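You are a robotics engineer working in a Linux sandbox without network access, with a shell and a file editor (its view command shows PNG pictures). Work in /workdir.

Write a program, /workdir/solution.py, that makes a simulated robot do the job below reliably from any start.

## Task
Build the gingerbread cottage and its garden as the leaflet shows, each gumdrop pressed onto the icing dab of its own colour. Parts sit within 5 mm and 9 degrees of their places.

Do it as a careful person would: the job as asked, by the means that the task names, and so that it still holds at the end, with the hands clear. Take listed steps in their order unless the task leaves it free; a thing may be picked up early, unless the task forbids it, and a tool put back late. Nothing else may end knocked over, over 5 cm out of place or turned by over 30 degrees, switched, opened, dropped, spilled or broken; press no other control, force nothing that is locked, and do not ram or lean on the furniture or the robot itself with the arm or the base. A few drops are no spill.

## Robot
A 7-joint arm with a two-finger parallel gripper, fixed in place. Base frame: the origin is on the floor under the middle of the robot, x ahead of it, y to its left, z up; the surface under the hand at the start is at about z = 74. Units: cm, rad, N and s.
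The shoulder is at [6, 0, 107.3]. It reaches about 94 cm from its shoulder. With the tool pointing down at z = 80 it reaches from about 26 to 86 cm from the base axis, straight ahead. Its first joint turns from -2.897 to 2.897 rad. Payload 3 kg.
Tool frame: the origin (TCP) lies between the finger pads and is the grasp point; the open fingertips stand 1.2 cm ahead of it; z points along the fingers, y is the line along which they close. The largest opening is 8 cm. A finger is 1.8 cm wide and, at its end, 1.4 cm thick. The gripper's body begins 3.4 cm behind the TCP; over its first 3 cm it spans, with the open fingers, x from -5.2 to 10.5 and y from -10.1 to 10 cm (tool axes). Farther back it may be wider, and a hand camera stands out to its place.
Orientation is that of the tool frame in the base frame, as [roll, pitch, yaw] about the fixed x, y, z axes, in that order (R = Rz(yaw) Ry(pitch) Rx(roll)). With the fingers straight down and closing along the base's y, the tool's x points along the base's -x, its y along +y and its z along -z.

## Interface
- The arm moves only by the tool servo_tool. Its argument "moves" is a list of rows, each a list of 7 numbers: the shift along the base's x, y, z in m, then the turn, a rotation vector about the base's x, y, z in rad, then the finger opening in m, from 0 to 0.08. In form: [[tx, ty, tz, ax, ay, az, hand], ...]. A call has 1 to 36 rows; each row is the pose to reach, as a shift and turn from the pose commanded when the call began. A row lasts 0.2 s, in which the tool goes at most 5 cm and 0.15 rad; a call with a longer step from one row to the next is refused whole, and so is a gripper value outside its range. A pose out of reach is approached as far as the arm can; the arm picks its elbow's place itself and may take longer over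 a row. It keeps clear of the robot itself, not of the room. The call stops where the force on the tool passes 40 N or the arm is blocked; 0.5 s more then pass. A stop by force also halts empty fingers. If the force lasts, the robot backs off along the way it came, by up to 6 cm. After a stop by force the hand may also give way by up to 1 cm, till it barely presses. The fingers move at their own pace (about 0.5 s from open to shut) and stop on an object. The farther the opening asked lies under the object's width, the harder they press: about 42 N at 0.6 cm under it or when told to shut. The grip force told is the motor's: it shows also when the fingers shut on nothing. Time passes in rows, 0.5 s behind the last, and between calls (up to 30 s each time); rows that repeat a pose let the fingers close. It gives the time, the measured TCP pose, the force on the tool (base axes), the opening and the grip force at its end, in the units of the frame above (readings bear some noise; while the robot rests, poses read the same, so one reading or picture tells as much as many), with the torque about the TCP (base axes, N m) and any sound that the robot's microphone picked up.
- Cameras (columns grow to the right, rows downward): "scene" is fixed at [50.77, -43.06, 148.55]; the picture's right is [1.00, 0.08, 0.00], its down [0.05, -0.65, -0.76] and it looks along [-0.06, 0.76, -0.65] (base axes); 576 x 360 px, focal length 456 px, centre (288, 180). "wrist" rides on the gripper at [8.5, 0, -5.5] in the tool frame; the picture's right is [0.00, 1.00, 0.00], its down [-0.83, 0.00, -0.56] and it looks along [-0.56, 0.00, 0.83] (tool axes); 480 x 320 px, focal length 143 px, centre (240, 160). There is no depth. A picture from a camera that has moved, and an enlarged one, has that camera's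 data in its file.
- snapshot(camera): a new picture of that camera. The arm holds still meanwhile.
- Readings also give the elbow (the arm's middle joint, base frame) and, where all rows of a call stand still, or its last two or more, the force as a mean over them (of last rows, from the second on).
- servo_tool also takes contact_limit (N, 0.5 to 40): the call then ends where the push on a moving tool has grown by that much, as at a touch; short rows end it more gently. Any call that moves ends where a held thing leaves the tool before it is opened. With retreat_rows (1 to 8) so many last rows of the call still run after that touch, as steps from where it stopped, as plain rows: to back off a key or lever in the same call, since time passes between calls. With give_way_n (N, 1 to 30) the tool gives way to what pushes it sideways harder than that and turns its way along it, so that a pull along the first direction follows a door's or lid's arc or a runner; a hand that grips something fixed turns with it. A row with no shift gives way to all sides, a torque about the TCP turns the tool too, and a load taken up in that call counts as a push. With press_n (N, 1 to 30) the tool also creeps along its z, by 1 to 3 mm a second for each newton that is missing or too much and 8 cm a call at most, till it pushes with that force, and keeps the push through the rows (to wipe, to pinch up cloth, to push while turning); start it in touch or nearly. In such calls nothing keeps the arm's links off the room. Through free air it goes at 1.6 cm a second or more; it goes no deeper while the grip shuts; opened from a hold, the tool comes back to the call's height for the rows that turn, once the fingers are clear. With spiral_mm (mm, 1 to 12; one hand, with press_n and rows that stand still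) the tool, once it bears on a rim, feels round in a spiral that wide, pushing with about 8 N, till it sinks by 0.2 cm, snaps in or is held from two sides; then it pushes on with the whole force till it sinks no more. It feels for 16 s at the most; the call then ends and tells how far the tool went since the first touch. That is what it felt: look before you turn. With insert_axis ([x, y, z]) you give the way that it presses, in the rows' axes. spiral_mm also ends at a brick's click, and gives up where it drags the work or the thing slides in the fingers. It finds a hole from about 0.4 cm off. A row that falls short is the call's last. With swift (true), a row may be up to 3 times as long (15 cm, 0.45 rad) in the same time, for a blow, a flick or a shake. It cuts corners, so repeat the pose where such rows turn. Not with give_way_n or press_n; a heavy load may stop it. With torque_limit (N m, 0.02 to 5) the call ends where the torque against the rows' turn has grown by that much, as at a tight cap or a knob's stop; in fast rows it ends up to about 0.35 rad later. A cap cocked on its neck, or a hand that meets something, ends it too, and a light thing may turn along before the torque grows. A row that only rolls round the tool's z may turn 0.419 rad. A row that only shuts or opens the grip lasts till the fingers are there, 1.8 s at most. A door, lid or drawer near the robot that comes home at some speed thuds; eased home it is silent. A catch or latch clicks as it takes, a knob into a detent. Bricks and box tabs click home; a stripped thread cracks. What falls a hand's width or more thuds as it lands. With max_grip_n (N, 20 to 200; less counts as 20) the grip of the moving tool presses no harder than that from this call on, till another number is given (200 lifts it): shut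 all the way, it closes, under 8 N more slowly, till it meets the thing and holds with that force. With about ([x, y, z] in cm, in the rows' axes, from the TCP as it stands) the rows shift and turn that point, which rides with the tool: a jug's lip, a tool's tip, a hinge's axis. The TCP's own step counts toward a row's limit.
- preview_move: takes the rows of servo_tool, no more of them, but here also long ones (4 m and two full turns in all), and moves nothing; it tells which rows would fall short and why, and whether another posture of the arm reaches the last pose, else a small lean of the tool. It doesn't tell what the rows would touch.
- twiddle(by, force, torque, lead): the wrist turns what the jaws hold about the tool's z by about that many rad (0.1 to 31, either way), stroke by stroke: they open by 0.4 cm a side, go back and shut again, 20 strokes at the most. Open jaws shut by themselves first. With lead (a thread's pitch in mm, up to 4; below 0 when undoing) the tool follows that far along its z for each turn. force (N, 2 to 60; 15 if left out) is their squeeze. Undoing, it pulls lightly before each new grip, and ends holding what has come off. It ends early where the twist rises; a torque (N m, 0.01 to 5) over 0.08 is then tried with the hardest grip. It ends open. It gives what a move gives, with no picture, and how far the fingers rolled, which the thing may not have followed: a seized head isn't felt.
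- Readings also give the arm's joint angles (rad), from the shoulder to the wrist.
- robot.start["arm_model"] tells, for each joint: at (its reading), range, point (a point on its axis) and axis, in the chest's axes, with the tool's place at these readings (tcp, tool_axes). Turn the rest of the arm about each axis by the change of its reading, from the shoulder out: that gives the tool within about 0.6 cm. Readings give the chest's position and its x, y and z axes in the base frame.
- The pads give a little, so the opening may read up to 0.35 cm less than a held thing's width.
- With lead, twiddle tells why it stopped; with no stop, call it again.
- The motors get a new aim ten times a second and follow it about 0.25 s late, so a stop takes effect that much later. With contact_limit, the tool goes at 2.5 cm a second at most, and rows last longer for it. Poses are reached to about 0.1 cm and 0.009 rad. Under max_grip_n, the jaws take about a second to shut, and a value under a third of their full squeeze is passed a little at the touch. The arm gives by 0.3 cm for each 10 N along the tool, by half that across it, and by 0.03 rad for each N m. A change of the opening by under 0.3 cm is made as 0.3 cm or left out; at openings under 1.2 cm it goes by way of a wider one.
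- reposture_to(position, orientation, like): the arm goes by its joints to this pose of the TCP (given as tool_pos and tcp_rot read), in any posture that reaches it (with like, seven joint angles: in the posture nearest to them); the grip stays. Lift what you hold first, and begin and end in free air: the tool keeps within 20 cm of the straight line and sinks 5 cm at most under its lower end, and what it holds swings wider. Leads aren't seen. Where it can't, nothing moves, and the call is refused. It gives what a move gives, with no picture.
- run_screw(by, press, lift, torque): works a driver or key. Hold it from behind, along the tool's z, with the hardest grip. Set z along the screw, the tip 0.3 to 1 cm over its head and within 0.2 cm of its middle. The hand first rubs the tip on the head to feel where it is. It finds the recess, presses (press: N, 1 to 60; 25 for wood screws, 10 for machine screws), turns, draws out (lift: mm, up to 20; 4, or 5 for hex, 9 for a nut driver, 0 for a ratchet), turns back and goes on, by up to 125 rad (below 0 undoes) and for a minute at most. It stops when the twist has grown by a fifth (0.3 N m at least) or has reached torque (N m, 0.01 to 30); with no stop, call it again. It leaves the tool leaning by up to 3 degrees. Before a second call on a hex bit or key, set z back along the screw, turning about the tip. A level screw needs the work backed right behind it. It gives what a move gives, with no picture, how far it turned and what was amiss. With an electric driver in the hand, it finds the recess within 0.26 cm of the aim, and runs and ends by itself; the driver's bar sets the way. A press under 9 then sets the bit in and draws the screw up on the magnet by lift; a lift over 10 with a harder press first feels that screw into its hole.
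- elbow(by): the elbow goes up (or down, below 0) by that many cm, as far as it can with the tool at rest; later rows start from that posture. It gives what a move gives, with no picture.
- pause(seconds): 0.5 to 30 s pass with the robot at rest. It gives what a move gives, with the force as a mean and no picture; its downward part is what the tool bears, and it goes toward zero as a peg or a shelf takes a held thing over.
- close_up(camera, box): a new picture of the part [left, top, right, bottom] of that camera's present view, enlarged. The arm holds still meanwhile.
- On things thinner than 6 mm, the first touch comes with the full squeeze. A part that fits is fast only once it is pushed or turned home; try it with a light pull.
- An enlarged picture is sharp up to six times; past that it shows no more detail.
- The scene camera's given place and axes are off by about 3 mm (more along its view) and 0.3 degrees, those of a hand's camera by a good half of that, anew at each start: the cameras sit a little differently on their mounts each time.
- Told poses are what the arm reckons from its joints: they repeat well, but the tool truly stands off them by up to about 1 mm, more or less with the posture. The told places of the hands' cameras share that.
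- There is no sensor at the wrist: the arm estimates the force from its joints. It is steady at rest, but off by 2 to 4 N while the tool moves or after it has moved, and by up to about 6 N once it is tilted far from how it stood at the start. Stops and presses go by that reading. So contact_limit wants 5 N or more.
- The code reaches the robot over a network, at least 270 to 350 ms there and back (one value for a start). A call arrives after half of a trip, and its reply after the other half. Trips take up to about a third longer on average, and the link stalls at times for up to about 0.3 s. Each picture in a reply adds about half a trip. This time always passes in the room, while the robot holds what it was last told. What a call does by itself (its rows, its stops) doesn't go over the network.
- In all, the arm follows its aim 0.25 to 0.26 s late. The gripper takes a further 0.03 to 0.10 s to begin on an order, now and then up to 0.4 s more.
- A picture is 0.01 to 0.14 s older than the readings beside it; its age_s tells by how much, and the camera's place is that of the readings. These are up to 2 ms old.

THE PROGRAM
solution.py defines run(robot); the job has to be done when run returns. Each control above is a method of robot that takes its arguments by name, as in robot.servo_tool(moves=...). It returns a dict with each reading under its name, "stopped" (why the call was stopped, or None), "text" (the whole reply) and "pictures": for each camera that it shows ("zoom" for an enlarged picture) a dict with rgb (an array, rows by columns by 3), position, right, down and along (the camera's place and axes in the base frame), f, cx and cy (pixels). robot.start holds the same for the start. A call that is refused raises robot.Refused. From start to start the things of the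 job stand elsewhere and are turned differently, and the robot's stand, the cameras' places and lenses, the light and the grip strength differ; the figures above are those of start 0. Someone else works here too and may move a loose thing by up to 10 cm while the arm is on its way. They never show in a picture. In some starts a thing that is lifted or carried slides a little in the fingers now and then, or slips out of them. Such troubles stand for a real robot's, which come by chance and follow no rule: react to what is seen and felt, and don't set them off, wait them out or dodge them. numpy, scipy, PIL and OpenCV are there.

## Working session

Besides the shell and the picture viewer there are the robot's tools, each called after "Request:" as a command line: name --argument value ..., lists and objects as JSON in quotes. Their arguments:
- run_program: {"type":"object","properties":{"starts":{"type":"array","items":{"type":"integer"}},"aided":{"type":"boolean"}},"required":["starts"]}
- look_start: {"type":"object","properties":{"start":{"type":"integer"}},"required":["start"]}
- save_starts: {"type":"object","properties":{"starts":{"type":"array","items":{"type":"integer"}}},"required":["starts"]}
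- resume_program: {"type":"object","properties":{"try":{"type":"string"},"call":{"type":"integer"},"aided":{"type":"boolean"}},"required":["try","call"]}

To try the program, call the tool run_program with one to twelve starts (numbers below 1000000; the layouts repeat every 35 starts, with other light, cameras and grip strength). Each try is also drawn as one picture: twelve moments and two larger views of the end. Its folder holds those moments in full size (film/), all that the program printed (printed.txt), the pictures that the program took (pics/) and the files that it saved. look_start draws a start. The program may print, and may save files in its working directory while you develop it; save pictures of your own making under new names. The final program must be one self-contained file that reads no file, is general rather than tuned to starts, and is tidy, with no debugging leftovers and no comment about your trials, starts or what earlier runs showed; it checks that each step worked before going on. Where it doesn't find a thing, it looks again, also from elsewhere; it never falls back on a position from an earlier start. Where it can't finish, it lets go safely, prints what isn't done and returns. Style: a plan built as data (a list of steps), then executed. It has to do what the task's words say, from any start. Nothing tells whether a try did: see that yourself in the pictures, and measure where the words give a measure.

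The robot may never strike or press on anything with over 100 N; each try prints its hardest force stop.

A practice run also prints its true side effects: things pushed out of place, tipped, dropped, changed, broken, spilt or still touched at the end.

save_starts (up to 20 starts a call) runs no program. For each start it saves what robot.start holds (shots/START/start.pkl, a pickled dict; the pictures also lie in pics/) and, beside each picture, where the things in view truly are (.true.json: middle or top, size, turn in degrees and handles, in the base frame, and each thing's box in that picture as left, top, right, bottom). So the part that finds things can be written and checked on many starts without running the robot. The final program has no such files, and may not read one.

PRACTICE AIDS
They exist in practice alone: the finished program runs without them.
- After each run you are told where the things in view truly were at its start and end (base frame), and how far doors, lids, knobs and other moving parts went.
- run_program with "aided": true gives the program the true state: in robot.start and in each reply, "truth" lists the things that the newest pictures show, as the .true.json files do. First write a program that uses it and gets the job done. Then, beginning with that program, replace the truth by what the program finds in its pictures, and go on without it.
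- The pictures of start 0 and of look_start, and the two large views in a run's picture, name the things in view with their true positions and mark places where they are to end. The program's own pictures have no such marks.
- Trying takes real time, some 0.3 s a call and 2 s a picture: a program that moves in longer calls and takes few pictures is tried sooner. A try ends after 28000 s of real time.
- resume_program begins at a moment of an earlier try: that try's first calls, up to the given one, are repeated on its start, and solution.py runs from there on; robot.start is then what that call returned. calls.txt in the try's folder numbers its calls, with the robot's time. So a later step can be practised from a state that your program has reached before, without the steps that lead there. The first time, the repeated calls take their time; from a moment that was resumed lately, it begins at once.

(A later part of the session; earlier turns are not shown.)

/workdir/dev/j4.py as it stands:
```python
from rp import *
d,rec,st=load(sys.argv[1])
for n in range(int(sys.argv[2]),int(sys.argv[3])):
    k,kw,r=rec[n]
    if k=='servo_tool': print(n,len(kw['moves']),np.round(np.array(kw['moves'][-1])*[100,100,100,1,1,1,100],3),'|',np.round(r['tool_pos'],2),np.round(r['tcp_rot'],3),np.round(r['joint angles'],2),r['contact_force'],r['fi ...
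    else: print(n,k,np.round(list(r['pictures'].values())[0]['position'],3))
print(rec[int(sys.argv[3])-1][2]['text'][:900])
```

Request:
run_program --starts '[128,129,130,131,135,137,138,139]' --aided true

```text
start 128: the program ran to its end; ended at 878 s after 426 calls; force stops 0; side effects: none; picture: runs/068_start128/film.png
truly, at the start (base frame, cm): iced cake board middle [48.7, 44.5, 75.1], turned -48.0 degrees; gingerbread side wall middle [35.7, 67.6, 78.2], turned 23.0 degrees; doorway gable middle [32.8, 74.6, 79.7], turned 23.0 degrees; gingerbread roof panel middle [22.5, 55.3, 75.0], turned 21.0 degrees; gingerbread fence middle [74.7, 39.4, 76.9], turned 26.0 degrees; gingerbread side wall middle [37.2, 64.1, 78.2], turned 23.0 degrees; window gable middle [34.3, 71.1, 79.7], turned 23.0 degrees; gingerbread roof panel middle [16.1, 82.7, 75.0], turned -71.0 degrees; gingerbread fence middle [76.3, 36.2, 76.9], turned 26.0 degrees; forked tree half middle [81.1, 26.5, 78.8], turned 26.0 degrees; pointed tree half middle [79.5, 29.7, 79.1], turned 26.0 degrees; red gingerbread door middle [77.9, 33.0, 77.3], turned 26.0 degrees; wafer roll middle [41.4, 25.8, 74.7], turned -130.0 degrees; red gumdrop middle [55.2, 24.1, 75.0], turned 162.0 degrees; yellow gumdrop middle [28.2, 40.3, 75.0], turned -168.0 degrees; green gumdrop middle [57.8, 15.7, 75.0], turned 34.0 degrees
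truly, at the end (base frame, cm): iced cake board middle [48.8, 44.6, 75.1], turned -48.0 degrees; gingerbread side wall middle [51.1, 47.1, 78.4], turned 42.0 degrees; doorway gable middle [44.7, 47.1, 80.9], turned -48.0 degrees; gingerbread roof panel middle [51.0, 47.3, 83.9], turned 132.0 degrees; gingerbread fence middle [42.6, 37.3, 77.1], turned 132.0 degrees; gingerbread side wall middle [45.5, 53.4, 78.4], turned 42.0 degrees; window gable middle [51.9, 53.5, 80.9], turned -48.0 degrees; gingerbread roof panel middle [45.5, 53.2, 83.9], turned -48.0 degrees; gingerbread fence middle [34.9, 45.6, 77.1], turned -48.0 degrees; forked tree half middle [58.8, 41.6, 79.0], turned 132.0 degrees; pointed tree half middle [58.9, 41.6, 80.3], turned -138.0 degrees; red gingerbread door middle [42.2, 46.8, 77.5], turned 42.0 degrees; wafer roll middle [48.3, 50.2, 86.6], turned 132.0 degrees; red gumdrop middle [46.6, 39.2, 77.2], turned 175.0 degrees; yellow gumdrop middle [51.2, 37.4, 77.2], turned -172.0 degrees; green gumdrop middle [47.9, 33.6, 77.2], turned -118.0 degrees

start 129: the program ran to its end; ended at 635 s after 312 calls; force stops 0; side effects: none; picture: runs/068_start129/film.png
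truly, at the start (base frame, cm): iced cake board middle [38.0, 57.0, 75.1], turned 55.0 degrees; gingerbread side wall middle [23.3, 74.1, 78.2], turned 45.0 degrees; doorway gable middle [17.9, 79.4, 79.7], turned 45.0 degrees; gingerbread roof panel middle [10.0, 61.2, 75.0], turned 126.0 degrees; gingerbread fence middle [60.7, 40.5, 76.9], turned 55.0 degrees; gingerbread side wall middle [26.0, 71.4, 78.2], turned 45.0 degrees; window gable middle [20.6, 76.8, 79.7], turned 45.0 degrees; gingerbread roof panel middle [6.8, 83.7, 75.0], turned 108.0 degrees; gingerbread fence middle [63.7, 38.4, 76.9], turned 55.0 degrees; forked tree half middle [72.5, 32.2, 78.8], turned 55.0 degrees; pointed tree half middle [69.6, 34.3, 79.1], turned 55.0 degrees; red gingerbread door middle [66.6, 36.4, 77.3], turned 55.0 degrees; wafer roll middle [58.4, 45.8, 74.7], turned -47.0 degrees; red gumdrop middle [73.7, 41.5, 75.0], turned -132.0 degrees; yellow gumdrop middle [41.4, 25.1, 75.0], turned -97.0 degrees; green gumdrop middle [42.9, 33.1, 75.0], turned 60.0 degrees
truly, at the end (base frame, cm): iced cake board middle [38.0, 57.0, 75.1], turned 55.0 degrees; gingerbread side wall middle [34.9, 58.7, 78.4], turned 145.0 degrees; doorway gable middle [36.5, 52.5, 80.9], turned -125.0 degrees; gingerbread roof panel middle [34.9, 58.6, 83.9], turned -125.0 degrees; gingerbread fence middle [65.6, 34.4, 76.9], turned 49.0 degrees; window gable middle [28.6, 58.0, 80.9], turned 55.0 degrees; gingerbread roof panel middle [30.3, 51.9, 83.9], turned -125.0 degrees; gingerbread fence middle [68.4, 31.9, 76.9], turned 49.0 degrees; forked tree half middle [38.9, 67.4, 79.0], turned -125.0 degrees; pointed tree half middle [69.3, 34.5, 80.3], turned 55.0 degrees; red gingerbread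 door middle [37.3, 50.1, 77.5], turned 145.0 degrees; wafer roll middle [32.5, 55.3, 86.6], turned -125.0 degrees; red gumdrop middle [73.7, 41.5, 75.0], turned -132.0 degrees; yellow gumdrop middle [41.4, 25.1, 75.0], turned -97.0 degrees; green gumdrop middle [42.9, 33.1, 75.0], turned 60.0 degrees; purple gumdrop middle [38.1, 29.1, 75.0], turned 172.0 degrees
Stopped because the pointed tree isn't where it should be. Not done: pointed tree, fence, fence, red gumdrop, yellow gumdrop, green gumdrop, purple gumdrop.

start 130: the program ran to its end; ended at 920 s after 430 calls; force stops 0; side effects: none; picture: runs/068_start130/film.png
truly, at the start (base frame, cm): iced cake board middle [46.6, 54.2, 75.1], turned -39.0 degrees; gingerbread side wall middle [28.7, 70.6, 78.2], turned 47.0 degrees; doorway gable middle [23.2, 75.9, 79.7], turned 47.0 degrees; gingerbread roof panel middle [15.0, 58.2, 75.0], turned 57.0 degrees; gingerbread fence middle [63.2, 41.2, 76.9], turned 58.0 degrees; gingerbread side wall middle [31.5, 68.0, 78.2], turned 47.0 degrees; window gable middle [26.0, 73.3, 79.7], turned 47.0 degrees; gingerbread roof panel middle [7.0, 73.7, 75.0], turned -53.0 degrees; gingerbread fence middle [66.3, 39.3, 76.9], turned 58.0 degrees; forked tree half middle [75.5, 33.6, 78.8], turned 58.0 degrees; pointed tree half middle [72.4, 35.5, 79.1], turned 58.0 degrees; red gingerbread door middle [69.4, 37.4, 77.3], turned 58.0 degrees; wafer roll middle [63.5, 9.3, 74.7], turned -89.0 degrees; red gumdrop middle [37.4, 34.5, 75.0], turned -15.0 degrees; yellow gumdrop middle [29.6, 37.8, 75.0], turned -78.0 degrees; green gumdrop middle [55.6, 35.0, 75.5], turned 47.0 degrees
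truly, at the end (base frame, cm): iced cake board middle [46.6, 54.3, 75.1], turned -39.0 degrees; gingerbread side wall middle [48.6, 57.2, 78.4], turned 51.0 degrees; doorway gable middle [42.3, 56.1, 80.9], turned -39.0 degrees; gingerbread roof panel middle [48.4, 57.2, 83.9], turned 141.0 degrees; gingerbread fence middle [41.7, 46.1, 77.1], turned 141.0 degrees; gingerbread side wall middle [42.0, 62.5, 78.4], turned 51.0 degrees; window gable middle [48.3, 63.5, 80.9], turned 141.0 degrees; gingerbread roof panel middle [42.0, 62.2, 83.9], turned -39.0 degrees; gingerbread fence middle [32.9, 53.2, 77.1], turned 141.0 degrees; forked tree half middle [57.1, 52.9, 79.0], turned 141.0 degrees; pointed tree half middle [57.1, 53.0, 80.3], turned -129.0 degrees; red gingerbread door middle [39.8, 55.5, 77.5], turned -129.0 degrees; wafer roll middle [45.2, 59.8, 86.6], turned 141.0 degrees; red gumdrop middle [45.3, 48.7, 77.2], turned -110.0 degrees; yellow gumdrop middle [50.2, 47.6, 77.2], turned -12.0 degrees; green gumdrop middle [47.5, 43.4, 77.2], turned -66.0 degrees

start 131: the program ran to its end; ended at 967 s after 469 calls; force stops 2, the hardest at 46 N; side effects: none; picture: runs/068_start131/film.png
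truly, at the start (base frame, cm): iced cake board middle [46.8, 31.6, 75.1], turned 46.0 degrees; gingerbread side wall middle [33.9, 53.1, 78.2], turned 54.0 degrees; doorway gable middle [27.7, 57.5, 79.7], turned 54.0 degrees; gingerbread roof panel middle [20.4, 40.4, 75.0], turned 82.0 degrees; gingerbread fence middle [64.0, 24.8, 76.9], turned 46.0 degrees; gingerbread side wall middle [37.0, 50.9, 78.2], turned 54.0 degrees; window gable middle [30.8, 55.3, 79.7], turned 54.0 degrees; gingerbread roof panel middle [19.3, 66.7, 75.0], turned 9.0 degrees; gingerbread fence middle [66.6, 22.3, 76.9], turned 46.0 degrees; forked tree half middle [74.4, 14.8, 78.8], turned 46.0 degrees; pointed tree half middle [71.8, 17.3, 79.1], turned 46.0 degrees; red gingerbread door middle [69.2, 19.8, 77.3], turned 46.0 degrees; wafer roll middle [52.7, 2.3, 74.7], turned 110.0 degrees; red gumdrop middle [63.8, 12.9, 75.5], turned 71.0 degrees; yellow gumdrop middle [59.7, 15.9, 75.5], turned 91.0 degrees; green gumdrop middle [78.9, 9.2, 75.0], turned 172.0 degrees
truly, at the end (base frame, cm): iced cake board middle [46.8, 31.6, 75.1], turned 46.0 degrees; gingerbread side wall middle [44.1, 33.9, 78.4], turned -44.0 degrees; doorway gable middle [44.7, 27.6, 80.9], turned 46.0 degrees; gingerbread roof panel middle [38.5, 27.9, 83.9], turned 46.0 degrees; gingerbread fence middle [54.5, 26.0, 77.1], turned -134.0 degrees; gingerbread side wall middle [38.3, 27.8, 78.4], turned -44.0 degrees; window gable middle [37.8, 34.2, 80.9], turned -134.0 degrees; gingerbread roof panel middle [44.1, 33.8, 83.9], turned -134.0 degrees; gingerbread fence middle [46.7, 17.9, 77.1], turned 46.0 degrees; forked tree half middle [49.1, 41.9, 79.0], turned -134.0 degrees; pointed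 tree half middle [49.1, 41.9, 80.3], turned -44.0 degrees; red gingerbread door middle [45.0, 24.9, 77.5], turned 137.0 degrees; wafer roll middle [41.3, 30.8, 86.6], turned 46.0 degrees; red gumdrop middle [52.3, 29.8, 77.2], turned -90.0 degrees; yellow gumdrop middle [53.8, 34.6, 77.2], turned 167.0 degrees; green gumdrop middle [57.8, 31.5, 77.2], turned 53.0 degrees

start 135: the program ran to its end; ended at 80 s after 32 calls; force stops 0; side effects: gb wall1 broken; picture: runs/068_start135/film.png
truly, at the start (base frame, cm): iced cake board middle [49.8, 37.0, 75.1], turned -43.0 degrees; gingerbread side wall middle [34.1, 58.1, 78.2], turned 55.0 degrees; doorway gable middle [27.8, 62.4, 79.7], turned 55.0 degrees; gingerbread roof panel middle [19.0, 40.9, 75.0], turned 47.0 degrees; gingerbread fence middle [73.9, 27.3, 76.9], turned 22.0 degrees; gingerbread side wall middle [37.2, 55.9, 78.2], turned 55.0 degrees; window gable middle [30.9, 60.2, 79.7], turned 55.0 degrees; gingerbread roof panel middle [8.4, 54.9, 75.0], turned 110.0 degrees; gingerbread fence middle [75.3, 24.0, 76.9], turned 22.0 degrees; forked tree half middle [79.3, 14.0, 78.8], turned 22.0 degrees; pointed tree half middle [78.0, 17.3, 79.1], turned 22.0 degrees; red gingerbread door middle [76.6, 20.7, 77.3], turned 22.0 degrees; wafer roll middle [41.6, 16.1, 74.7], turned -6.0 degrees; red gumdrop middle [81.0, 4.3, 75.0], turned -13.0 degrees; yellow gumdrop middle [60.4, -2.7, 75.0], turned 173.0 degrees; green gumdrop middle [60.3, 21.7, 75.0], turned -101.0 degrees
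truly, at the end (base frame, cm): iced cake board middle [49.8, 37.0, 75.1], turned -43.0 degrees; gingerbread side wall middle [34.1, 58.1, 78.2], turned 55.0 degrees; doorway gable middle [27.8, 62.4, 79.7], turned 55.0 degrees; gingerbread roof panel middle [19.0, 40.9, 75.0], turned 47.0 degrees; gingerbread fence middle [73.9, 27.3, 76.9], turned 22.0 degrees; gingerbread side wall middle [77.8, -1958.7, -5996.6], turned 55.0 degrees; window gable middle [30.9, 60.2, 79.7], turned 55.0 degrees; gingerbread roof panel middle [8.4, 54.9, 75.0], turned 110.0 degrees; gingerbread fence middle [75.3, 24.0, 76.9], turned 22.0 degrees; forked tree half middle [79.3, 14.0, 78.8], turned 22.0 degrees; pointed tree half middle [78.0, 17.3, 79.1], turned 22.0 degrees; red gingerbread door middle [76.6, 20.7, 77.3], turned 22.0 degrees; wafer roll middle [41.6, 16.1, 74.7], turned -6.0 degrees; red gumdrop middle [81.0, 4.3, 75.0], turned -13.0 degrees; yellow gumdrop middle [60.4, -2.7, 75.0], turned 173.0 degrees; green gumdrop middle [60.3, 21.7, 75.0], turned -101.0 degrees
Stopped because something broke. Not done: wall, wall, window gable, doorway gable, door, roof, roof, wafer, forked tree, pointed tree, fence, fence, red gumdrop, yellow gumdrop, green gumdrop, purple gumdrop.

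start 137: the program ran to its end; ended at 822 s after 365 calls; force stops 0; side effects: none; picture: runs/068_start137/film.png
truly, at the start (base frame, cm): iced cake board middle [53.8, 47.3, 75.1], turned -53.0 degrees; gingerbread side wall middle [38.3, 72.9, 78.2], turned 37.0 degrees; doorway gable middle [33.7, 79.0, 79.7], turned 37.0 degrees; gingerbread roof panel middle [28.1, 59.7, 75.0], turned 33.0 degrees; gingerbread fence middle [72.3, 35.7, 76.9], turned 45.0 degrees; gingerbread side wall middle [40.6, 69.9, 78.2], turned 37.0 degrees; window gable middle [36.0, 75.9, 79.7], turned 37.0 degrees; gingerbread roof panel middle [11.9, 69.4, 75.0], turned 42.0 degrees; gingerbread fence middle [74.8, 33.1, 76.9], turned 45.0 degrees; forked tree half middle [82.5, 25.5, 78.8], turned 45.0 degrees; pointed tree half middle [79.9, 28.0, 79.1], turned 45.0 degrees; red gingerbread door middle [77.4, 30.6, 77.3], turned 45.0 degrees; wafer roll middle [55.6, 22.4, 74.7], turned -44.0 degrees; red gumdrop middle [70.6, 8.4, 75.0], turned -61.0 degrees; yellow gumdrop middle [83.7, 38.3, 75.0], turned -10.0 degrees; green gumdrop middle [73.2, 23.5, 75.5], turned -80.0 degrees
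truly, at the end (base frame, cm): iced cake board middle [53.8, 47.4, 75.1], turned -53.0 degrees; gingerbread side wall middle [56.4, 49.7, 78.4], turned 37.0 degrees; doorway gable middle [50.0, 50.1, 80.9], turned 127.0 degrees; gingerbread roof panel middle [56.3, 49.9, 83.9], turned 127.0 degrees; gingerbread fence middle [47.0, 40.7, 77.1], turned 127.0 degrees; gingerbread side wall middle [51.3, 56.4, 78.4], turned 37.0 degrees; gingerbread roof panel middle [51.4, 56.3, 83.9], turned -53.0 degrees; gingerbread fence middle [40.3, 49.5, 77.1], turned 127.0 degrees; forked tree half middle [63.6, 43.6, 79.0], turned 127.0 degrees; pointed tree half middle [63.7, 43.6, 80.3], turned -142.0 degrees; red gingerbread door middle [47.4, 50.1, 77.5], turned -143.0 degrees; wafer roll middle [54.0, 53.1, 86.6], turned 127.0 degrees; red gumdrop middle [51.2, 42.2, 77.2], turned 69.0 degrees; yellow gumdrop middle [92.4, 37.0, 75.0], turned -13.0 degrees; blue sweet tile middle [70.5, 22.4, 74.5], turned -45.0 degrees; narrow slotted block middle [77.4, 30.6, 75.0], turned -45.0 degrees
Stopped because the yellow gumdrop can't be reached. Not done: yellow gumdrop, green gumdrop, purple gumdrop.

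start 138: the program ran to its end; ended at 904 s after 436 calls; force stops 0; side effects: none; picture: runs/068_start138/film.png
truly, at the start (base frame, cm): iced cake board middle [33.3, 48.0, 75.1], turned -45.0 degrees; gingerbread side wall middle [18.3, 72.5, 78.2], turned 35.0 degrees; doorway gable middle [14.0, 78.7, 79.7], turned 35.0 degrees; gingerbread roof panel middle [7.5, 59.2, 75.0], turned -180.0 degrees; gingerbread fence middle [52.2, 34.9, 76.9], turned 47.0 degrees; gingerbread side wall middle [20.5, 69.4, 78.2], turned 35.0 degrees; window gable middle [16.1, 75.6, 79.7], turned 35.0 degrees; gingerbread roof panel middle [-4.3, 71.4, 75.0], turned 53.0 degrees; gingerbread fence middle [54.8, 32.5, 76.9], turned 47.0 degrees; forked tree half middle [62.6, 25.0, 78.8], turned 47.0 degrees; pointed tree half middle [60.0, 27.5, 79.1], turned 47.0 degrees; red gingerbread door middle [57.4, 30.0, 77.3], turned 47.0 degrees; wafer roll middle [74.2, 27.8, 74.7], turned -107.0 degrees; red gumdrop middle [72.2, 19.0, 75.0], turned -156.0 degrees; yellow gumdrop middle [33.5, 19.5, 75.0], turned 76.0 degrees; green gumdrop middle [40.6, 29.8, 75.0], turned 139.0 degrees
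truly, at the end (base frame, cm): iced cake board middle [33.3, 48.1, 75.1], turned -45.0 degrees; gingerbread side wall middle [35.5, 50.8, 78.4], turned -135.0 degrees; doorway gable middle [29.2, 50.4, 80.9], turned -45.0 degrees; gingerbread roof panel middle [35.5, 51.0, 83.9], turned -45.0 degrees; gingerbread fence middle [27.5, 40.5, 77.1], turned 135.0 degrees; gingerbread side wall middle [29.6, 56.7, 78.4], turned 45.0 degrees; window gable middle [36.0, 57.2, 80.9], turned -45.0 degrees; gingerbread roof panel middle [29.7, 56.7, 83.9], turned 135.0 degrees; gingerbread fence middle [19.5, 48.6, 77.1], turned 135.0 degrees; forked tree half middle [43.5, 45.6, 79.0], turned 135.0 degrees; pointed tree half middle [43.5, 45.6, 80.3], turned 45.0 degrees; red gingerbread door middle [26.6, 50.1, 77.5], turned -135.0 degrees; wafer roll middle [32.6, 53.8, 86.6], turned -45.0 degrees; red gumdrop middle [31.4, 42.7, 77.2], turned -1.0 degrees; yellow gumdrop middle [36.1, 41.1, 77.2], turned -60.0 degrees; green gumdrop middle [32.9, 37.2, 77.2], turned 34.0 degrees

start 139: the program ran to its end; ended at 942 s after 440 calls; force stops 0; side effects: none; picture: runs/068_start139/film.png
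truly, at the start (base frame, cm): iced cake board middle [39.9, 38.8, 75.1], turned -131.0 degrees; gingerbread side wall middle [29.7, 62.1, 78.2], turned 58.0 degrees; doorway gable middle [23.2, 66.1, 79.7], turned 58.0 degrees; gingerbread roof panel middle [14.5, 50.3, 75.0], turned -84.0 degrees; gingerbread fence middle [67.0, 32.0, 76.9], turned 52.0 degrees; gingerbread side wall middle [32.9, 60.1, 78.2], turned 58.0 degrees; window gable middle [26.5, 64.1, 79.7], turned 58.0 degrees; gingerbread roof panel middle [10.3, 75.9, 75.0], turned 150.0 degrees; gingerbread fence middle [69.8, 29.8, 76.9], turned 52.0 degrees; forked tree half middle [78.3, 23.2, 78.8], turned 52.0 degrees; pointed tree half middle [75.5, 25.4, 79.1], turned 52.0 degrees; red gingerbread door middle [72.6, 27.6, 77.3], turned 52.0 degrees; wafer roll middle [72.1, 6.7, 74.7], turned -45.0 degrees; red gumdrop middle [63.1, 38.9, 75.0], turned 96.0 degrees; yellow gumdrop middle [49.1, 24.3, 75.2], turned 162.0 degrees; green gumdrop middle [52.6, 13.3, 75.0], turned 136.0 degrees
truly, at the end (base frame, cm): iced cake board middle [40.0, 38.9, 75.1], turned -131.0 degrees; doorway gable middle [42.1, 43.1, 80.9], turned -131.0 degrees; gingerbread roof panel middle [48.2, 43.1, 83.9], turned 49.0 degrees; gingerbread fence middle [32.0, 44.2, 77.1], turned 48.0 degrees; gingerbread roof panel middle [42.9, 37.0, 83.9], turned 49.0 degrees; gingerbread fence middle [39.5, 52.7, 77.1], turned -131.0 degrees; forked tree half middle [38.2, 28.6, 79.0], turned -131.0 degrees; pointed tree half middle [38.2, 28.6, 80.3], turned -41.0 degrees; wafer roll middle [45.6, 40.0, 86.6], turned -131.0 degrees; red gumdrop middle [34.4, 40.4, 77.2], turned 165.0 degrees; yellow gumdrop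 middle [33.1, 35.6, 77.2], turned 17.0 degrees; green gumdrop middle [29.0, 38.5, 77.2], turned 154.0 degrees; purple gumdrop middle [28.4, 33.6, 77.2], turned -48.0 degrees; wide slotted block middle [28.1, 63.1, 75.0], turned -32.0 degrees
```

```bash
cd /workdir/dev; python3 sum.py 068; grep -v refit ../runs/068_start135/log.txt | tail -22; python3 j4.py 068_start135 20 31
```

```text
068_start128: |19 wal es |48 wal es |78 win es |99 doo es |120 doo es |152 roo es |173 roo es |192 waf es |211 for es |239 poi es |262 fen es |290 fen es |318 red es! |344 yel es! |372 gre es! |398 pur es! END 426
068_start129: |19 wal es |48 wal es |78 win es |100 doo es |124 doo es |154 roo <159 roof has been moved>es |179 roo es |198 waf es |220 for es |251 poi eS.94<269 pointed tree doesn't go into its place><282 pointed tree isn't where it should be><289 pointed tree isn't where it should be><296 pointed tree isn't where it should be><303 pointed tree isn't where it should be><310 pointed tree isn't where it should be> END 312
   PRINTED: Stopped because the pointed tree isn't where it should be. Not done: pointed tree, fence, fence, red gumdrop, yellow gumdrop, green gumdrop, purple gumdrop.
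068_start130: |17 wal es |45 wal es |73 win es |94 doo es |115 doo es |147 roo <152 roof has been moved>es |172 roo es |191 waf es |210 for es |238 poi es |260 fen es |288 fen Gg0.18es |316 red es! |345 yel es! |374 gre es! |400 pur es! END 430
068_start131: |17 wal es |49 wal es |77 win es |99 doo es |120 doo es |148 roo es |169 roo es |189 waf es |209 for es |240 poi es.36 |263 fen es |291 fen es |320 red es! |348 yel es<381 STOP  the force on the tool passed it><382 STOP  the force on the tool passed it><383 yellow gumdrop doesn't snap on>es! |414 gre es! |441 pur es! END 469
068_start135: |17 wal <28  heard: crash><30 fingers missed wall> END 32
   PRINTED: Stopped because something broke. Not done: wall, wall, window gable, doorway gable, door, roof, roof, wafer, forked tree, pointed tree, fence, fence, red gumdrop, yellow gumdrop, green gumdrop, purple gumdrop.
068_start137: |19 wal es |47 wal es |76 win es |98 doo es |120 doo es |152 roo es |171 roo es |190 waf es |210 for eS.29s |239 poi es |261 fen es |289 fen es |317 red es! |343 yel <348 yellow gumdrop has been moved><351 yellow gumdrop can't be reached><354 yellow gumdrop can't be reached><357 yellow gumdrop can't be reached><360 yellow gumdrop can't be reached><363 yellow gumdrop can't be reached> END 365
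   PRINTED: Stopped because the yellow gumdrop can't be reached. Not done: yellow gumdrop, green gumdrop, purple gumdrop.
068_start138: |19 wal es |49 wal es |78 win es |99 doo es |120 doo es |152 roo ~0.3~0.3es |173 roo <178 roof has been moved>~0.1~0.2es |203 waf es |222 for es |250 poi es |271 fen es |299 fen es |327 red es! |353 yel es! |380 gre es! |408 pur es! END 436
068_start139: |19 wal es |49 wal es |79 win es |102 doo es |124 doo es |155 roo es |175 roo es |196 waf es |215 for es |248 poi es |269 fen es |298 fen es |326 red <331 red gumdrop has been moved>es.19! |357 yel es.29! |384 gre es! |411 pur es! END 440
17 leaflet 0.527 [61.132 52.582 74.0] [187.131 191.997 195.039] [0.015 0.051 0.34]
17 survey big rack 0.69 [32.533 59.121 74.0]
17 survey small rack 0.647 [76.764 20.665 74.0]
17 survey roof 0.63 [8.238 54.816 74.0]
17 survey roof 0.627 [18.905 40.65 74.0]
17 survey wafer 0.779 [41.606 16.059 74.0]
17 survey red gumdrop 0.696 [80.964 4.265 74.0]
17 survey yellow gumdrop 0.763 [60.435 -2.841 74.0]
17 survey green gumdrop 0.723 [60.364 21.665 74.0]
17 survey purple gumdrop 0.799 [68.035 8.959 74.0]
17 === STEP wall clock 35.7
19 spot big rack 0.731 [0.0 0.0 0.0]
19 choose wall 0.886 [0.169 -0.0 6.598] -0.565 0.825
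28 SOUND heard: crash
28 gripped 0.41 0.0
30 trouble the fingers missed the wall
32 END clock 79.6
20 1 [0. 0. 0. 0. 0. 0. 0.] | [38.5  56.61 96.13] [-3.136 -0.304  2.721] [ 1.07  0.46 -0.1   1.72  0.4   1.06  1.18] [-0.2, 0.4, -0.5] 0.0 21.2
21 1 [0.  0.  0.  0.  0.  0.  1.5] | [38.5  56.61 96.14] [-3.136 -0.304  2.721] [ 1.07  0.46 -0.1   1.72  0.4   1.06  1.18] [-0.3, 0.3, -0.7] 1.49 0.0
22 36 [-0.625 -0.328 -4.928  0.542  0.129  2.297  1.5  ] | [37.93 56.24 91.24] [ 2.766 -0.07  -1.148] [ 0.84  0.7   0.22  1.44  0.02  1.37 -0.95] [0.9, -0.2, -1.9] 1.49 0.1
23 31 [-0.546 -0.293 -6.34   0.499  0.727  1.888  1.5  ] | [37.32 56.01 84.9 ] [3.131 0.594 0.949] [ 0.74  1.04  0.51  1.09 -0.34  1.7  -2.88] [-0.4, -0.5, -1.7] 1.49 0.1
24 close_up [43.11 64.16 84.75]
25 2 [-0.079 -0.077 -1.504  0.002  0.011 -0.001  1.5  ] | [37.29 55.92 83.35] [3.14  0.595 0.955] [ 0.74  1.07  0.51  1.09 -0.34  1.67 -2.88] [-0.1, 0.4, -1.8] 1.49 0.1
26 5 [ 0.019 -0.013 -2.     0.     0.     0.     1.5  ] | [37.28 55.9  81.41] [3.14  0.595 0.955] [ 0.74  1.1   0.5   1.09 -0.35  1.65 -2.88] [-0.2, 0.0, -2.8] 1.49 0.0
27 1 [0. 0. 0. 0. 0. 0. 1.] | [37.29 55.9  81.43] [3.14  0.595 0.955] [ 0.74  1.09  0.5   1.09 -0.35  1.65 -2.88] [-0.1, -0.2, -2.9] 1.01 0.0
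28 1 [0.   0.   0.   0.   0.   0.   0.46] | [37.28 55.9  81.43] [3.14  0.595 0.955] [ 0.74  1.09  0.5   1.09 -0.35  1.65 -2.88] [-0.2, -0.1, -2.6] 0.41 0.0
29 1 [0.  0.  0.  0.  0.  0.  1.5] | [37.29 55.9  81.43] [3.14  0.595 0.955] [ 0.74  1.09  0.5   1.09 -0.35  1.65 -2.88] [-0.2, 0.0, -3.0] 1.49 0.1
30 4 [0.  0.  4.  0.  0.  0.  1.5] | [37.28 55.92 85.36] [3.142 0.593 0.955] [ 0.74  1.03  0.52  1.1  -0.33  1.7  -2.88] [-0.6, -0.9, -3.4] 1.49 0.1
clock: 75.3
tool_pos: [37.28, 55.92, 85.36]
tcp_rot: [3.142, 0.593, 0.955]
contact_force: [-0.6, -0.9, -3.4]
ft_torque: [-0.17, -0.01, -0.09]
finger_gap: 1.49
finger_force: 0.1
joint angles: [0.735, 1.035, 0.522, 1.1, -0.332, 1.696, -2.875]
elbow: [26.1, 23.69, 117.29]
joints allow a turn about the tool's z of: [5.411, -0.873]
chest position: [-0.0, -0.01, 107.3]
chest axes: [[1.0, 0.0, 0.0], [0.0, 1.0, 0.0], [0.0, 0.0, 1.0]]
```

```bash
cd /workdir; ls -t dev | head -40 | tr '\n' ' '; echo; for r in 047 048 049 051 052 053 054 055 056 057 058; do for d in runs/${r}_*; do echo "== $d: $(cat $d/log.txt | grep -v -E 'refit|spot|survey|leaflet|choose' | cut -c1-230 | head -5)"; break; done; done
```

```text
e3.py x_replay2.py x_replay.py x_drift.py e2.py j4.py e1.py mkres.py j3.py j2.py p8.py j1.py p7.py x_whip.py x_grip.py x_air.py p6.py p5.py p1.py k1.py x_rack.py e_tmp.py p4.py p3.py l2.py x_push.py z3.py z2.py z1.py l1.py x_miss.py w3.py w2.py g1.py w1.py sum.py s5.py s4.py ed.py s3.py 
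== runs/047_start115: 7 grip doorway gable (1.5, 0.46) 0.6 8.3
13 grip doorway gable (1.4, 0.46) 0.6 9.5
19 grip doorway gable (1.6, 0.46) 0.6 8.7
25 grip doorway gable (1.3, 0.46) 0.6 9.0
31 SOUND heard: crash
== runs/048_start114: 145 END clock 189.5
== runs/049_start115: 8 grip doorway gable (1.5, 1.0, 0.46) 0.6 9.2
15 grip doorway gable (1.5, 1.0, 0.46) 0.6 8.8
22 grip doorway gable (1.5, 1.0, 0.46) 0.6 9.0
29 grip doorway gable (1.5, 1.0, 0.46) 0.6 8.5
36 grip doorway gable (1.5, 1.0, 0.46) 0.6 8.9
== runs/051_start115: 33 grip forked tree 0.0 0.6 8.3
37 grip forked tree 0.0 0.6 8.5
41 grip forked tree 0.04 0.6 9.2
45 grip forked tree 0.04 0.6 8.9
49 grip forked tree 0.08 0.6 8.7
== runs/052_start119: 58 grip fence 0 0.6 0.1
62 grip fence 0 0.6 0.1
66 grip fence 0.04 0.61 0.1
70 grip fence 0.04 0.58 4.4
74 grip fence 0.08 0.6 1.1
== runs/053_start159: 484 END clock 631.6
== runs/054_start115: 37 SOUND heard: crash
59 SOUND heard: crash
77 SOUND heard: crash
99 SOUND heard: crash
117 SOUND heard: crash
== runs/055_start115: 33 SOUND heard: crash
47 SOUND heard: crash
61 SOUND heard: crash
75 SOUND heard: crash
83 END clock None
== runs/056_start123: 37 SOUND heard: crash
39 END clock 52.8
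== runs/057_start115: 59 SOUND heard: crash
88 SOUND heard: crash
105 SOUND heard: crash
105 STOP stopped in row 1: the held thing left the tool; the commanded pose is now the measured one [-3.0, 1.3, -0.7]
121 SOUND heard: crash
== runs/058_start115: 135 SOUND heard: crash
233 END clock 342.9
```

```bash
cd /workdir; cat dev/x_grip.py dev/x_whip.py dev/x_air.py | cut -c1-260; cat runs/047_start115/log.txt | cut -c1-200 | head -30; cat runs/048_start114/*.txt | grep -v servo_tool | head -30 | cut -c1-300
```

```text
SEQ=[(1.0,a) for a in (.44,.42,.40,.38) for _ in range(5)]+[(1.1,a) for a in (.5,.46,.42) for _ in range(5)]
def _run(robot):
    b=Builder(robot); arm=b.arm; tr=robot.start['truth']
    for name,z in (('doorway gable',8.7),):
        t=[t for t in tr if name in t['name']][0]
        T=shift(*t['centre'][:2],74.8)@rot(z=np.radians(t['yaw']))
        opts=[T@shift(0,0,z)@hand_down(h,tl)@shift(z=-.3) for tl in (0.15,-.15,.3,-.3) for h in (0,np.pi)]
        tool=[o for o in opts if not b.strain(o)][0]
        arm.move(shift(z=max(0,100-arm.aim[2,3]))@arm.aim); up=shift(z=100-tool[2,3])@tool
        arm.follow(arm.arc(arm.aim,up,arm.solve(up),0)); arm.move(shift(z=3)@tool); arm.heard=''
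        last=None
        for n,v in enumerate(SEQ):
            if v!=last: print(); print(v,end=': '); last=v
            if n%5<3: arm.jaws(1.5); arm.move(shift(z=3)@tool,step=1.5); arm.jaws(0.); arm.jaws(1.5); arm.move(shift(z=1)@tool,tool,step=1.)
            else: arm.jaws(1.8)
            g0=arm.jaws(v[0]); t0=arm.reply['clock']; arm.jaws(v[1]); print(f"{g0:.2f}>{arm.gap:.2f}/{arm.grip_force:.1f}/{arm.reply['clock']-t0:.1f}",end=' ')
            if 'crash' in arm.heard: print('BROKE'); break
        arm.jaws(2); arm.move(shift(z=4)@tool,step=1.5)

FROM=[1.1]*24
VARS=[('fence',[2.8,-2.8],3.65),('fence',[0],3.75),('door',[0],4.75)]
def _run(robot):
    b=Builder(robot); arm=b.arm; b.survey(); used=[]
    for k,(name,xs,z) in enumerate(VARS):
        thing=[t for t in b.things if t.name==name and t not in used][0]; used.append(thing)
        try:
            b.locate(thing.carrier); bx=hand_boxes(1.5); cl=b.around(thing,thing.T)
            opts=sorted(((awkwardness([thing.T@G],bx,cl),i,G) for i,(c,G) in enumerate(holds(xs,[z],(np.pi,0)))),key=lambda o:o[:2])
            c,_,G=next(o for o in opts if not b.strain(thing.T@o[2]))
            if c>3: print(name,'no room'); continue
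            arm.jaws(0.); arm.jaws(1.5)
            b.travel(shift(z=3.5)@stance(thing)@G); view=b.camera.shoot(thing.cloud)
            if not b.refit(thing,[view],.7,IN_RACK,.6): print(name,'not seen'); continue
            tool0=stance(thing)@G; mouth=shift(*(thing.T@G-tool0)[:3,3])@tool0
            arm.move(shift(z=3)@mouth,shift(z=2)@mouth,step=1.5)
            if arm.move(mouth,tool0,step=.6,contact_limit=8): print(name,'met'); arm.move(shift(z=4)@arm.aim); continue
        except Trouble as e: print(name,e); continue
        arm.heard=''; out=[]
        for n,s in enumerate([1.0]*12):
            tool=tool0@shift(y=(.06*(-1)**n if k==1 else 0))
            if n: arm.jaws(1.5); arm.move(shift(z=3)@tool0,step=1.5); arm.jaws(0.); arm.jaws(1.5); arm.move(shift(z=1)@tool,tool,step=1.)
            g0=arm.jaws(s); t0=arm.reply['clock']; arm.jaws(.46); out.append(f'{g0:.2f}/{arm.grip_force:.0f}'+(f'*{arm.reply["clock"]-t0:.1f}' if arm.reply['clock']-t0>1.45 else ''))
            if 'crash' in arm.heard: break
        print(name,xs[0],z,f'tilt {lean(G):.2f}','BROKE' if 'crash' in arm.heard else 'ok',n,s,' '.join(out))
        arm.jaws(2.4); arm.move(shift(z=6)@arm.aim,step=1.5)

def _run(robot):
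    def go(*ops,dz=0.):
        t0=go.t; r=robot.servo_tool(moves=[[0,0,dz*(k+1)/100,0,0,0,o/100] for k,o in enumerate(ops)]); go.t=r['clock']
        return f"{r['finger_gap']:.2f}"[1:]+('' if go.t-t0<1.15+.2*len(ops) else f'*{go.t-t0:.1f}')
    go.t=0
    for pre,asks in (((1.5,1.0),(.72,.7,.68,.65,.48,.44,.4,.35,.31)),((1.5,1.1),(.8,.7,.5,.4)),((1.5,),(.9,.72,.7,.68,.64,.6,.5)),((1.5,.8),(.5,.44,.4,.35,.31,.28,.2)),((1.5,.6),(.3,.28,.2,.1,0.))):
        for dz in (0,.05):
            o=f'{pre} dz{dz}: '
            for a in asks:
                o+=f'{a}:'
                for rep in range(2):
                    go(0.); [go(p) for p in pre]; o+=go(a,dz=dz*(-1)**rep)+' '
                o+='| '
            print(o)
7 grip doorway gable (1.5, 0.46) 0.6 8.3
13 grip doorway gable (1.4, 0.46) 0.6 9.5
19 grip doorway gable (1.6, 0.46) 0.6 8.7
25 grip doorway gable (1.3, 0.46) 0.6 9.0
31 SOUND heard: crash
31 grip doorway gable (1.8, 0.46) 0.62 23.2
39 SOUND heard: crash
40 grip window gable (1.5, 0.46) 0.39 0.0
42 END clock 60.0
145 END clock 189.5
(1.5, 0.76) .80>.40 .80>.40 .80>.38* | (1.5, 0.8) .80>.40* .80>.40* .80*>.40 | (1.5, 0.84) .80*>.40 .80>.40 .80>.40* | (1.5, 0.88) .80>.40* .80>.40* .80>.53* | (1.5, 0.92) 1.01>.40 1.01>.40* 1.01>.40 | (1.5, 1.0) >1.01>.40 1.01>.40 1.01*>.40 | (0.8,) .80>.38* .80>.40* .80>.40 | (0.85,) .80>.40* .80>
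```

```bash
cd /workdir; for d in runs/048_* runs/052_* runs/053_* runs/054_start115 runs/055_start115 runs/056_* runs/057_* runs/058_*; do echo "== $d"; cat $d/printed.txt | cut -c1-420 | head -7; done
```

```text
== runs/048_start114
(1.5, 0.76) .80>.40 .80>.40 .80>.38* | (1.5, 0.8) .80>.40* .80>.40* .80*>.40 | (1.5, 0.84) .80*>.40 .80>.40 .80>.40* | (1.5, 0.88) .80>.40* .80>.40* .80>.53* | (1.5, 0.92) 1.01>.40 1.01>.40* 1.01>.40 | (1.5, 1.0) >1.01>.40 1.01>.40 1.01*>.40 | (0.8,) .80>.38* .80>.40* .80>.40 | (0.85,) .80>.40* .80>.40* .80>.38 | (0.9,) 1.01>.40 1.01>.40 1.01>.40 | (1.0,) 1.01>.40 1.01>.40 1.01>.40 | (1.1,) 1.09>.40 1.09>.40 1.09>.40
== runs/048_start119
(1.5, 0.76) .79>.39* .79>.40* .79>.39 | (1.5, 0.8) .79>.40 .79>.51* .79>.40* | (1.5, 0.84) .79>.40 .79>.40 .79>.51* | (1.5, 0.88) .79>.39 .79>.40* .79>.40* | (1.5, 0.92) 1.00>.40 1.00>.40 1.00>.40 | (1.5, 1.0) >1.00>.40 1.00>.40 1.00>.40 | (0.8,) .79*>.40* .79*>.40 .79>.40* | (0.85,) .79*>.40* .79>.40* .79>.40* | (0.9,) 1.00>.40 1.00>.40 1.00>.40 | (1.0,) 1.00>.40 1.00>.40 1.00>.40 | (1.1,) 1.09>.40 1.09>.40 1.09>.40
== runs/048_start123
(1.5, 0.76) .79>.40 .79>.40* .79>.40* | (1.5, 0.8) .79>.51* .79>.51* .79>.40 | (1.5, 0.84) .79>.51* .79>.40 .79>.36* | (1.5, 0.88) .79>.51* .79>.40 .79>.40 | (1.5, 0.92) 1.00>.40 >1.00>.40 1.00>.40 | (1.5, 1.0) 1.00>.40 1.00>.40 1.00>.40 | (0.8,) .79>.38 .79*>.40* .79>.40* | (0.85,) .79>.40* .79>.40* .79>.40* | (0.9,) 1.00>.40 1.00>.40 1.00>.40 | (1.0,) 1.00>.40 1.00>.40 1.00>.40 | (1.1,) 1.09>.40 1.09>.40 1.09>.40 |
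== runs/052_start119
0.5 0.58 1.4 | 0.52 0.6 1.4 | 0.54 0.6 1.7 | 0.56 0.46 1.2 | 0.58 0.58 1.5 | 0.6 0.6 1.4 | 0.62 0.6 1.6 | 
fence closeB ok 35 0.60/0.1/4.0 0.60/0.1/2.8 0.61/0.1/2.4 0.58/4.4/2.6 0.60/1.1/2.6 0.60/0.1/2.4 0.61/0.1/2.6 0.61/0.1/2.4 0.60/2.0/2.4
fence closeB BROKE 4 0.60/0.0/2.7 0.60/0.1/2.6 0.61/0.0/6.8 0.61/0.1/3.1 0.68/19.5/3.4 0.61/0.0/6.8 0.61/0.1/3.1 0.68/19.5/3.4
door closeB ok 5 0.60/0.1/2.7 0.58/3.1/2.8 0.63/0.1/2.7 0.66/0.0/2.6 0.63/0.1/2.8 0.60/0.9/7.1 0.66/0.0/2.6 0.63/0.1/2.8 0.60/0.9/7.1
wall closeB BROKE 2 0.60/5.1/2.4 0.60/0.5/2.4 0.60/0.0/3.0 0.60/5.1/2.4 0.60/0.5/2.4 0.60/0.0/3.0
== runs/052_start159
0.5 0.42 1.4 | 0.52 0.62 1.5 | 0.54 0.62 1.6 | 0.56 0.57 1.4 | 0.58 0.62 1.3 | 0.6 0.64 1.5 | 0.62 0.62 1.5 | 
fence closeB BROKE 4 0.64/0.0/2.5 0.59/1.2/2.5 0.59/0.0/7.2 0.59/0.1/2.5 0.68/20.1/3.5 0.59/0.0/7.2 0.59/0.1/2.5 0.68/20.1/3.5
fence closeB BROKE 4 0.62/0.0/2.7 0.62/0.0/2.8 0.64/0.0/2.6 0.59/3.7/2.6 0.99/18.7/3.2 0.64/0.0/2.6 0.59/3.7/2.6 0.99/18.7/3.2
door closeB BROKE 4 0.59/0.2/7.1 0.59/3.3/2.8 0.59/1.7/2.6 0.59/1.1/2.7 0.66/19.4/2.9 0.59/1.7/2.6 0.59/1.1/2.7 0.66/19.4/2.9
wall closeB BROKE 0 0.57/29.7/2.6 0.57/29.7/2.6
== runs/053_start159
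(1.5, 1.0) dz0: 0.72:.81*1.5 .81*1.5 | 0.7:.62*1.5 .77*1.6 | 0.68:.62 .64*1.6 | 0.65:.62*1.5 .64*1.7 | 0.48:.40*1.4 .40 | 0.44:.40 .40 | 0.4:.40 .40 | 0.35:.40 .40*1.5 | 0.31:.40 .40 | 
(1.5, 1.0) dz0.05: 0.72:.79*1.6 .68 | 0.7:.68*1.5 .77*1.5 | 0.68:.57*1.4 .59 | 0.65:.57*1.5 .59 | 0.48:.40 .40 | 0.44:.40 .40 | 0.4:.40 .40 | 0.35:.40 .40 | 0.31:.40 .40 | 
(1.5, 1.1) dz0: 0.8:.79*1.5 .81*1.6 | 0.7:.62*1.4 .62*1.5 | 0.5:.40 .40 | 0.4:.40 .40 | 
(1.5, 1.1) dz0.05: 0.8:.79 .84*1.6 | 0.7:.77*1.5 .59*1.4 | 0.5:.40 .40 | 0.4:.40 .40 | 
(1.5,) dz0: 0.9:.99 .99 | 0.72:.79 .79 | 0.7:.59 .59 | 0.68:.59 .59 | 0.64:.59 .59 | 0.6:.59 .59 | 0.5:.40*1.4 .40 | 
(1.5,) dz0.05: 0.9:.99 .99 | 0.72:.79 .79 | 0.7:.59 .59 | 0.68:.59 .59 | 0.64:.59 .59 | 0.6:.59 .59 | 0.5:.40 .40 | 
(1.5, 0.8) dz0: 0.5:.40*1.6 .42*1.6 | 0.44:.42*1.6 .40*1.5 | 0.4:.42 .48 | 0.35:.29*1.5 .40*1.5 | 0.31:.40*1.4 .24 | 0.28:.18 .20*1.5 | 0.2:.18 .22 | 
== runs/054_start115
fence 2.8 3.65 tilt 0.30 BROKE 1 1.0 0.57/7.3 0.76/22.0
fence 0 3.75 tilt 0.00 BROKE 2 1.0 0.60/8.5 0.60/10.1 1.20/41.4
door 0 4.75 tilt 0.75 BROKE 1 1.0 0.57/7.9 0.69/39.0
forked tree 0 7.2 tilt 0.00 BROKE 2 1.0 0.60/8.4 0.60/9.6 0.60/5.8
pointed tree 0 8.2 tilt 0.00 BROKE 1 1.0 0.60/8.2 0.60/6.1
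== runs/055_start115
fence 2.8 3.65 tilt 0.30 BROKE 0 1.0 .99/23*1.6
fence 0 3.75 tilt 0.00 BROKE 0 1.0 .99/24*1.7
door 0 4.75 tilt 0.75 BROKE 0 1.0 .99/23*1.5
forked tree 0 7.2 tilt 0.00 BROKE 0 1.0 .99/14*1.6
pointed tree not seen
== runs/056_start123

(1.0, 0.44): 1.00>0.60/5.1/1.3 1.00>0.60/5.1/1.2 1.00>0.60/5.9/1.0 1.00>0.60/7.6/1.1 1.00>0.60/7.8/1.1 
(1.0, 0.42): 1.00>0.72/22.2/1.8 BROKE
== runs/056_start127

(1.0, 0.44): 0.99>0.60/8.9/1.3 0.99>0.60/9.1/1.3 0.99>0.60/8.6/1.1 0.99>0.60/13.6/1.3 0.99>0.60/13.6/1.1 
(1.0, 0.42): 0.99>0.87/32.6/1.8 BROKE
== runs/056_start162

(1.0, 0.44): 0.99>0.61/5.2/1.2 0.99>0.61/4.6/1.2 0.99>0.61/4.6/1.2 0.99>0.61/4.8/1.1 0.99>0.61/4.5/1.2 
(1.0, 0.42): 0.99>0.61/4.9/1.2 0.99>0.61/4.5/1.1 0.99>0.61/4.7/1.1 0.99>0.61/4.5/1.1 0.99>0.61/4.3/1.2 
(1.0, 0.4): 0.99>0.61/4.3/1.2 0.99>0.61/5.0/1.2 0.99>0.61/4.3/1.2 0.99>0.61/7.1/1.0 0.99>0.61/7.5/1.1 
(1.0, 0.38): 0.99>0.61/23.4/1.0 0.99>0.61/7.0/1.8 0.99>0.61/23.2/1.0 0.99>0.61/23.2/1.2 0.99>0.61/23.1/1.3 
(1.1, 0.5): 1.10>0.61/4.7/1.2 1.10>0.61/5.0/1.1 1.10>0.61/4.6/1.5 1.10>0.61/4.8/1.2 1.10>0.61/4.5/1.2 
(1.1, 0.46): 1.10>0.61/4.6/1.3 1.10>0.61/4.8/1.3 1.10>0.61/5.0/1.1 1.10>0.61/4.5/1.2 1.10>0.61/4.6/1.1 
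== runs/057_start115
1.02 0.99 0.39 1.0 | 1.04 0.99 0.39 1.2 | 1.06 1.1 0.39 1.2 | 1.08 1.1 0.39 1.2 | 1.12 1.1 0.39 1.0 | 1.16 1.2 0.39 1.1 | 
fence 2.8 3.65 tilt 0.30 BROKE 1 1.1 8 1.08/41
fence 0 3.75 tilt 0.00 BROKE 4 1.1 8 1.08/10 9 1.08/9 1.08/35*1.5
door 0 4.75 tilt 0.75 BROKE 1 1.1 7 1.08/0*1.5
forked tree 0 7.2 tilt 0.00 BROKE 1 1.1 8 1.08/5*1.8
pointed tree 0 8.2 tilt 0.00 BROKE 1 1.1 8 1.08/6*1.9
== runs/057_start119
1.02 1.0 0.4 1.2 | 1.04 1.0 0.4 1.0 | 1.06 1.09 0.4 1.0 | 1.08 1.09 0.4 1.2 | 1.12 1.09 0.4 1.2 | 1.16 1.2 0.4 1.2 | 
fence 2.8 3.65 tilt 0.30 BROKE 1 1.1 8 22*1.9
fence 0 3.75 tilt 0.00 BROKE 1 1.1 8 19*1.9
door 0 4.75 tilt 0.75 BROKE 1 1.1 7 1.08/20*1.9
forked tree 0 7.2 tilt 0.00 ok 23 1.1 8 8 8 8 8 8 8 8 8 8 8 8 8 8 8 7 7 8 8 8 7 8 8 7
pointed tree 0 8.2 tilt 0.00 BROKE 5 1.1 7 8 7 8 8 5*2.0
== runs/057_start159
1.02 0.99 0.4 1.2 | 1.04 0.99 0.4 1.3 | 1.06 1.1 0.4 1.4 | 1.08 1.1 0.4 1.1 | 1.12 1.1 0.4 1.3 | 1.16 1.21 0.4 1.2 | 
fence 2.8 3.65 tilt 0.30 BROKE 1 1.1 6 30*2.0
fence 0 3.75 tilt 0.00 ok 23 1.1 6 7 6 6 6 7 6 6 6 6 6 6 6 6 6 6 6 6 6 6 6 7*1.5 6 6
door 0 4.75 tilt 0.75 BROKE 1 1.1 5 27*1.9
forked tree 0 7.2 tilt 0.00 ok 23 1.1 6 6 6 6 7 6 6 6 6 6 6 7 7 7 6 7 7 6 6 6 6 6 6 7
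pointed tree 0 8.2 tilt 0.00 ok 23 1.1 6 6 6 6 6 7 6 6 6 7 6 7 6 7 6 7 6 6 6 6 6 6 6 6
== runs/058_start115
fence 2.8 3.65 tilt 0.30 ok 11 1.0 0.99/8 0.99/8 0.99/8 0.99/8 0.99/8 0.99/7 0.99/8 0.99/8 0.99/8 0.99/8 0.99/8 0.99/8
fence 0 3.75 tilt 0.00 BROKE 3 1.0 0.99/8 0.99/8 0.99/9 0.99/0
door 0 4.75 tilt 0.75 ok 11 1.0 0.99/8 0.99/8 0.99/8 0.99/8 0.99/8 0.99/7 0.99/7 0.99/8 0.99/8 0.99/8 0.99/8 0.99/8
== runs/058_start119
fence 2.8 3.65 tilt 0.30 ok 11 1.0 1.00/8 1.00/7 1.00/7 1.00/7 1.00/7 1.00/7 1.00/7 1.00/7 1.00/7 1.00/7 1.00/8 1.00/8
fence 0 3.75 tilt 0.00 ok 11 1.0 1.00/8 1.00/8 1.00/7 1.00/7 1.00/8 1.00/7 1.00/8 1.00/8 1.00/7 1.00/8 1.00/8 1.00/8
door 0 4.75 tilt 0.75 ok 11 1.0 1.00/7 1.00/8 1.00/7 1.00/7 1.00/7 1.00/7 1.00/7 1.00/7 1.00/7 1.00/7 1.00/7 1.00/7
```

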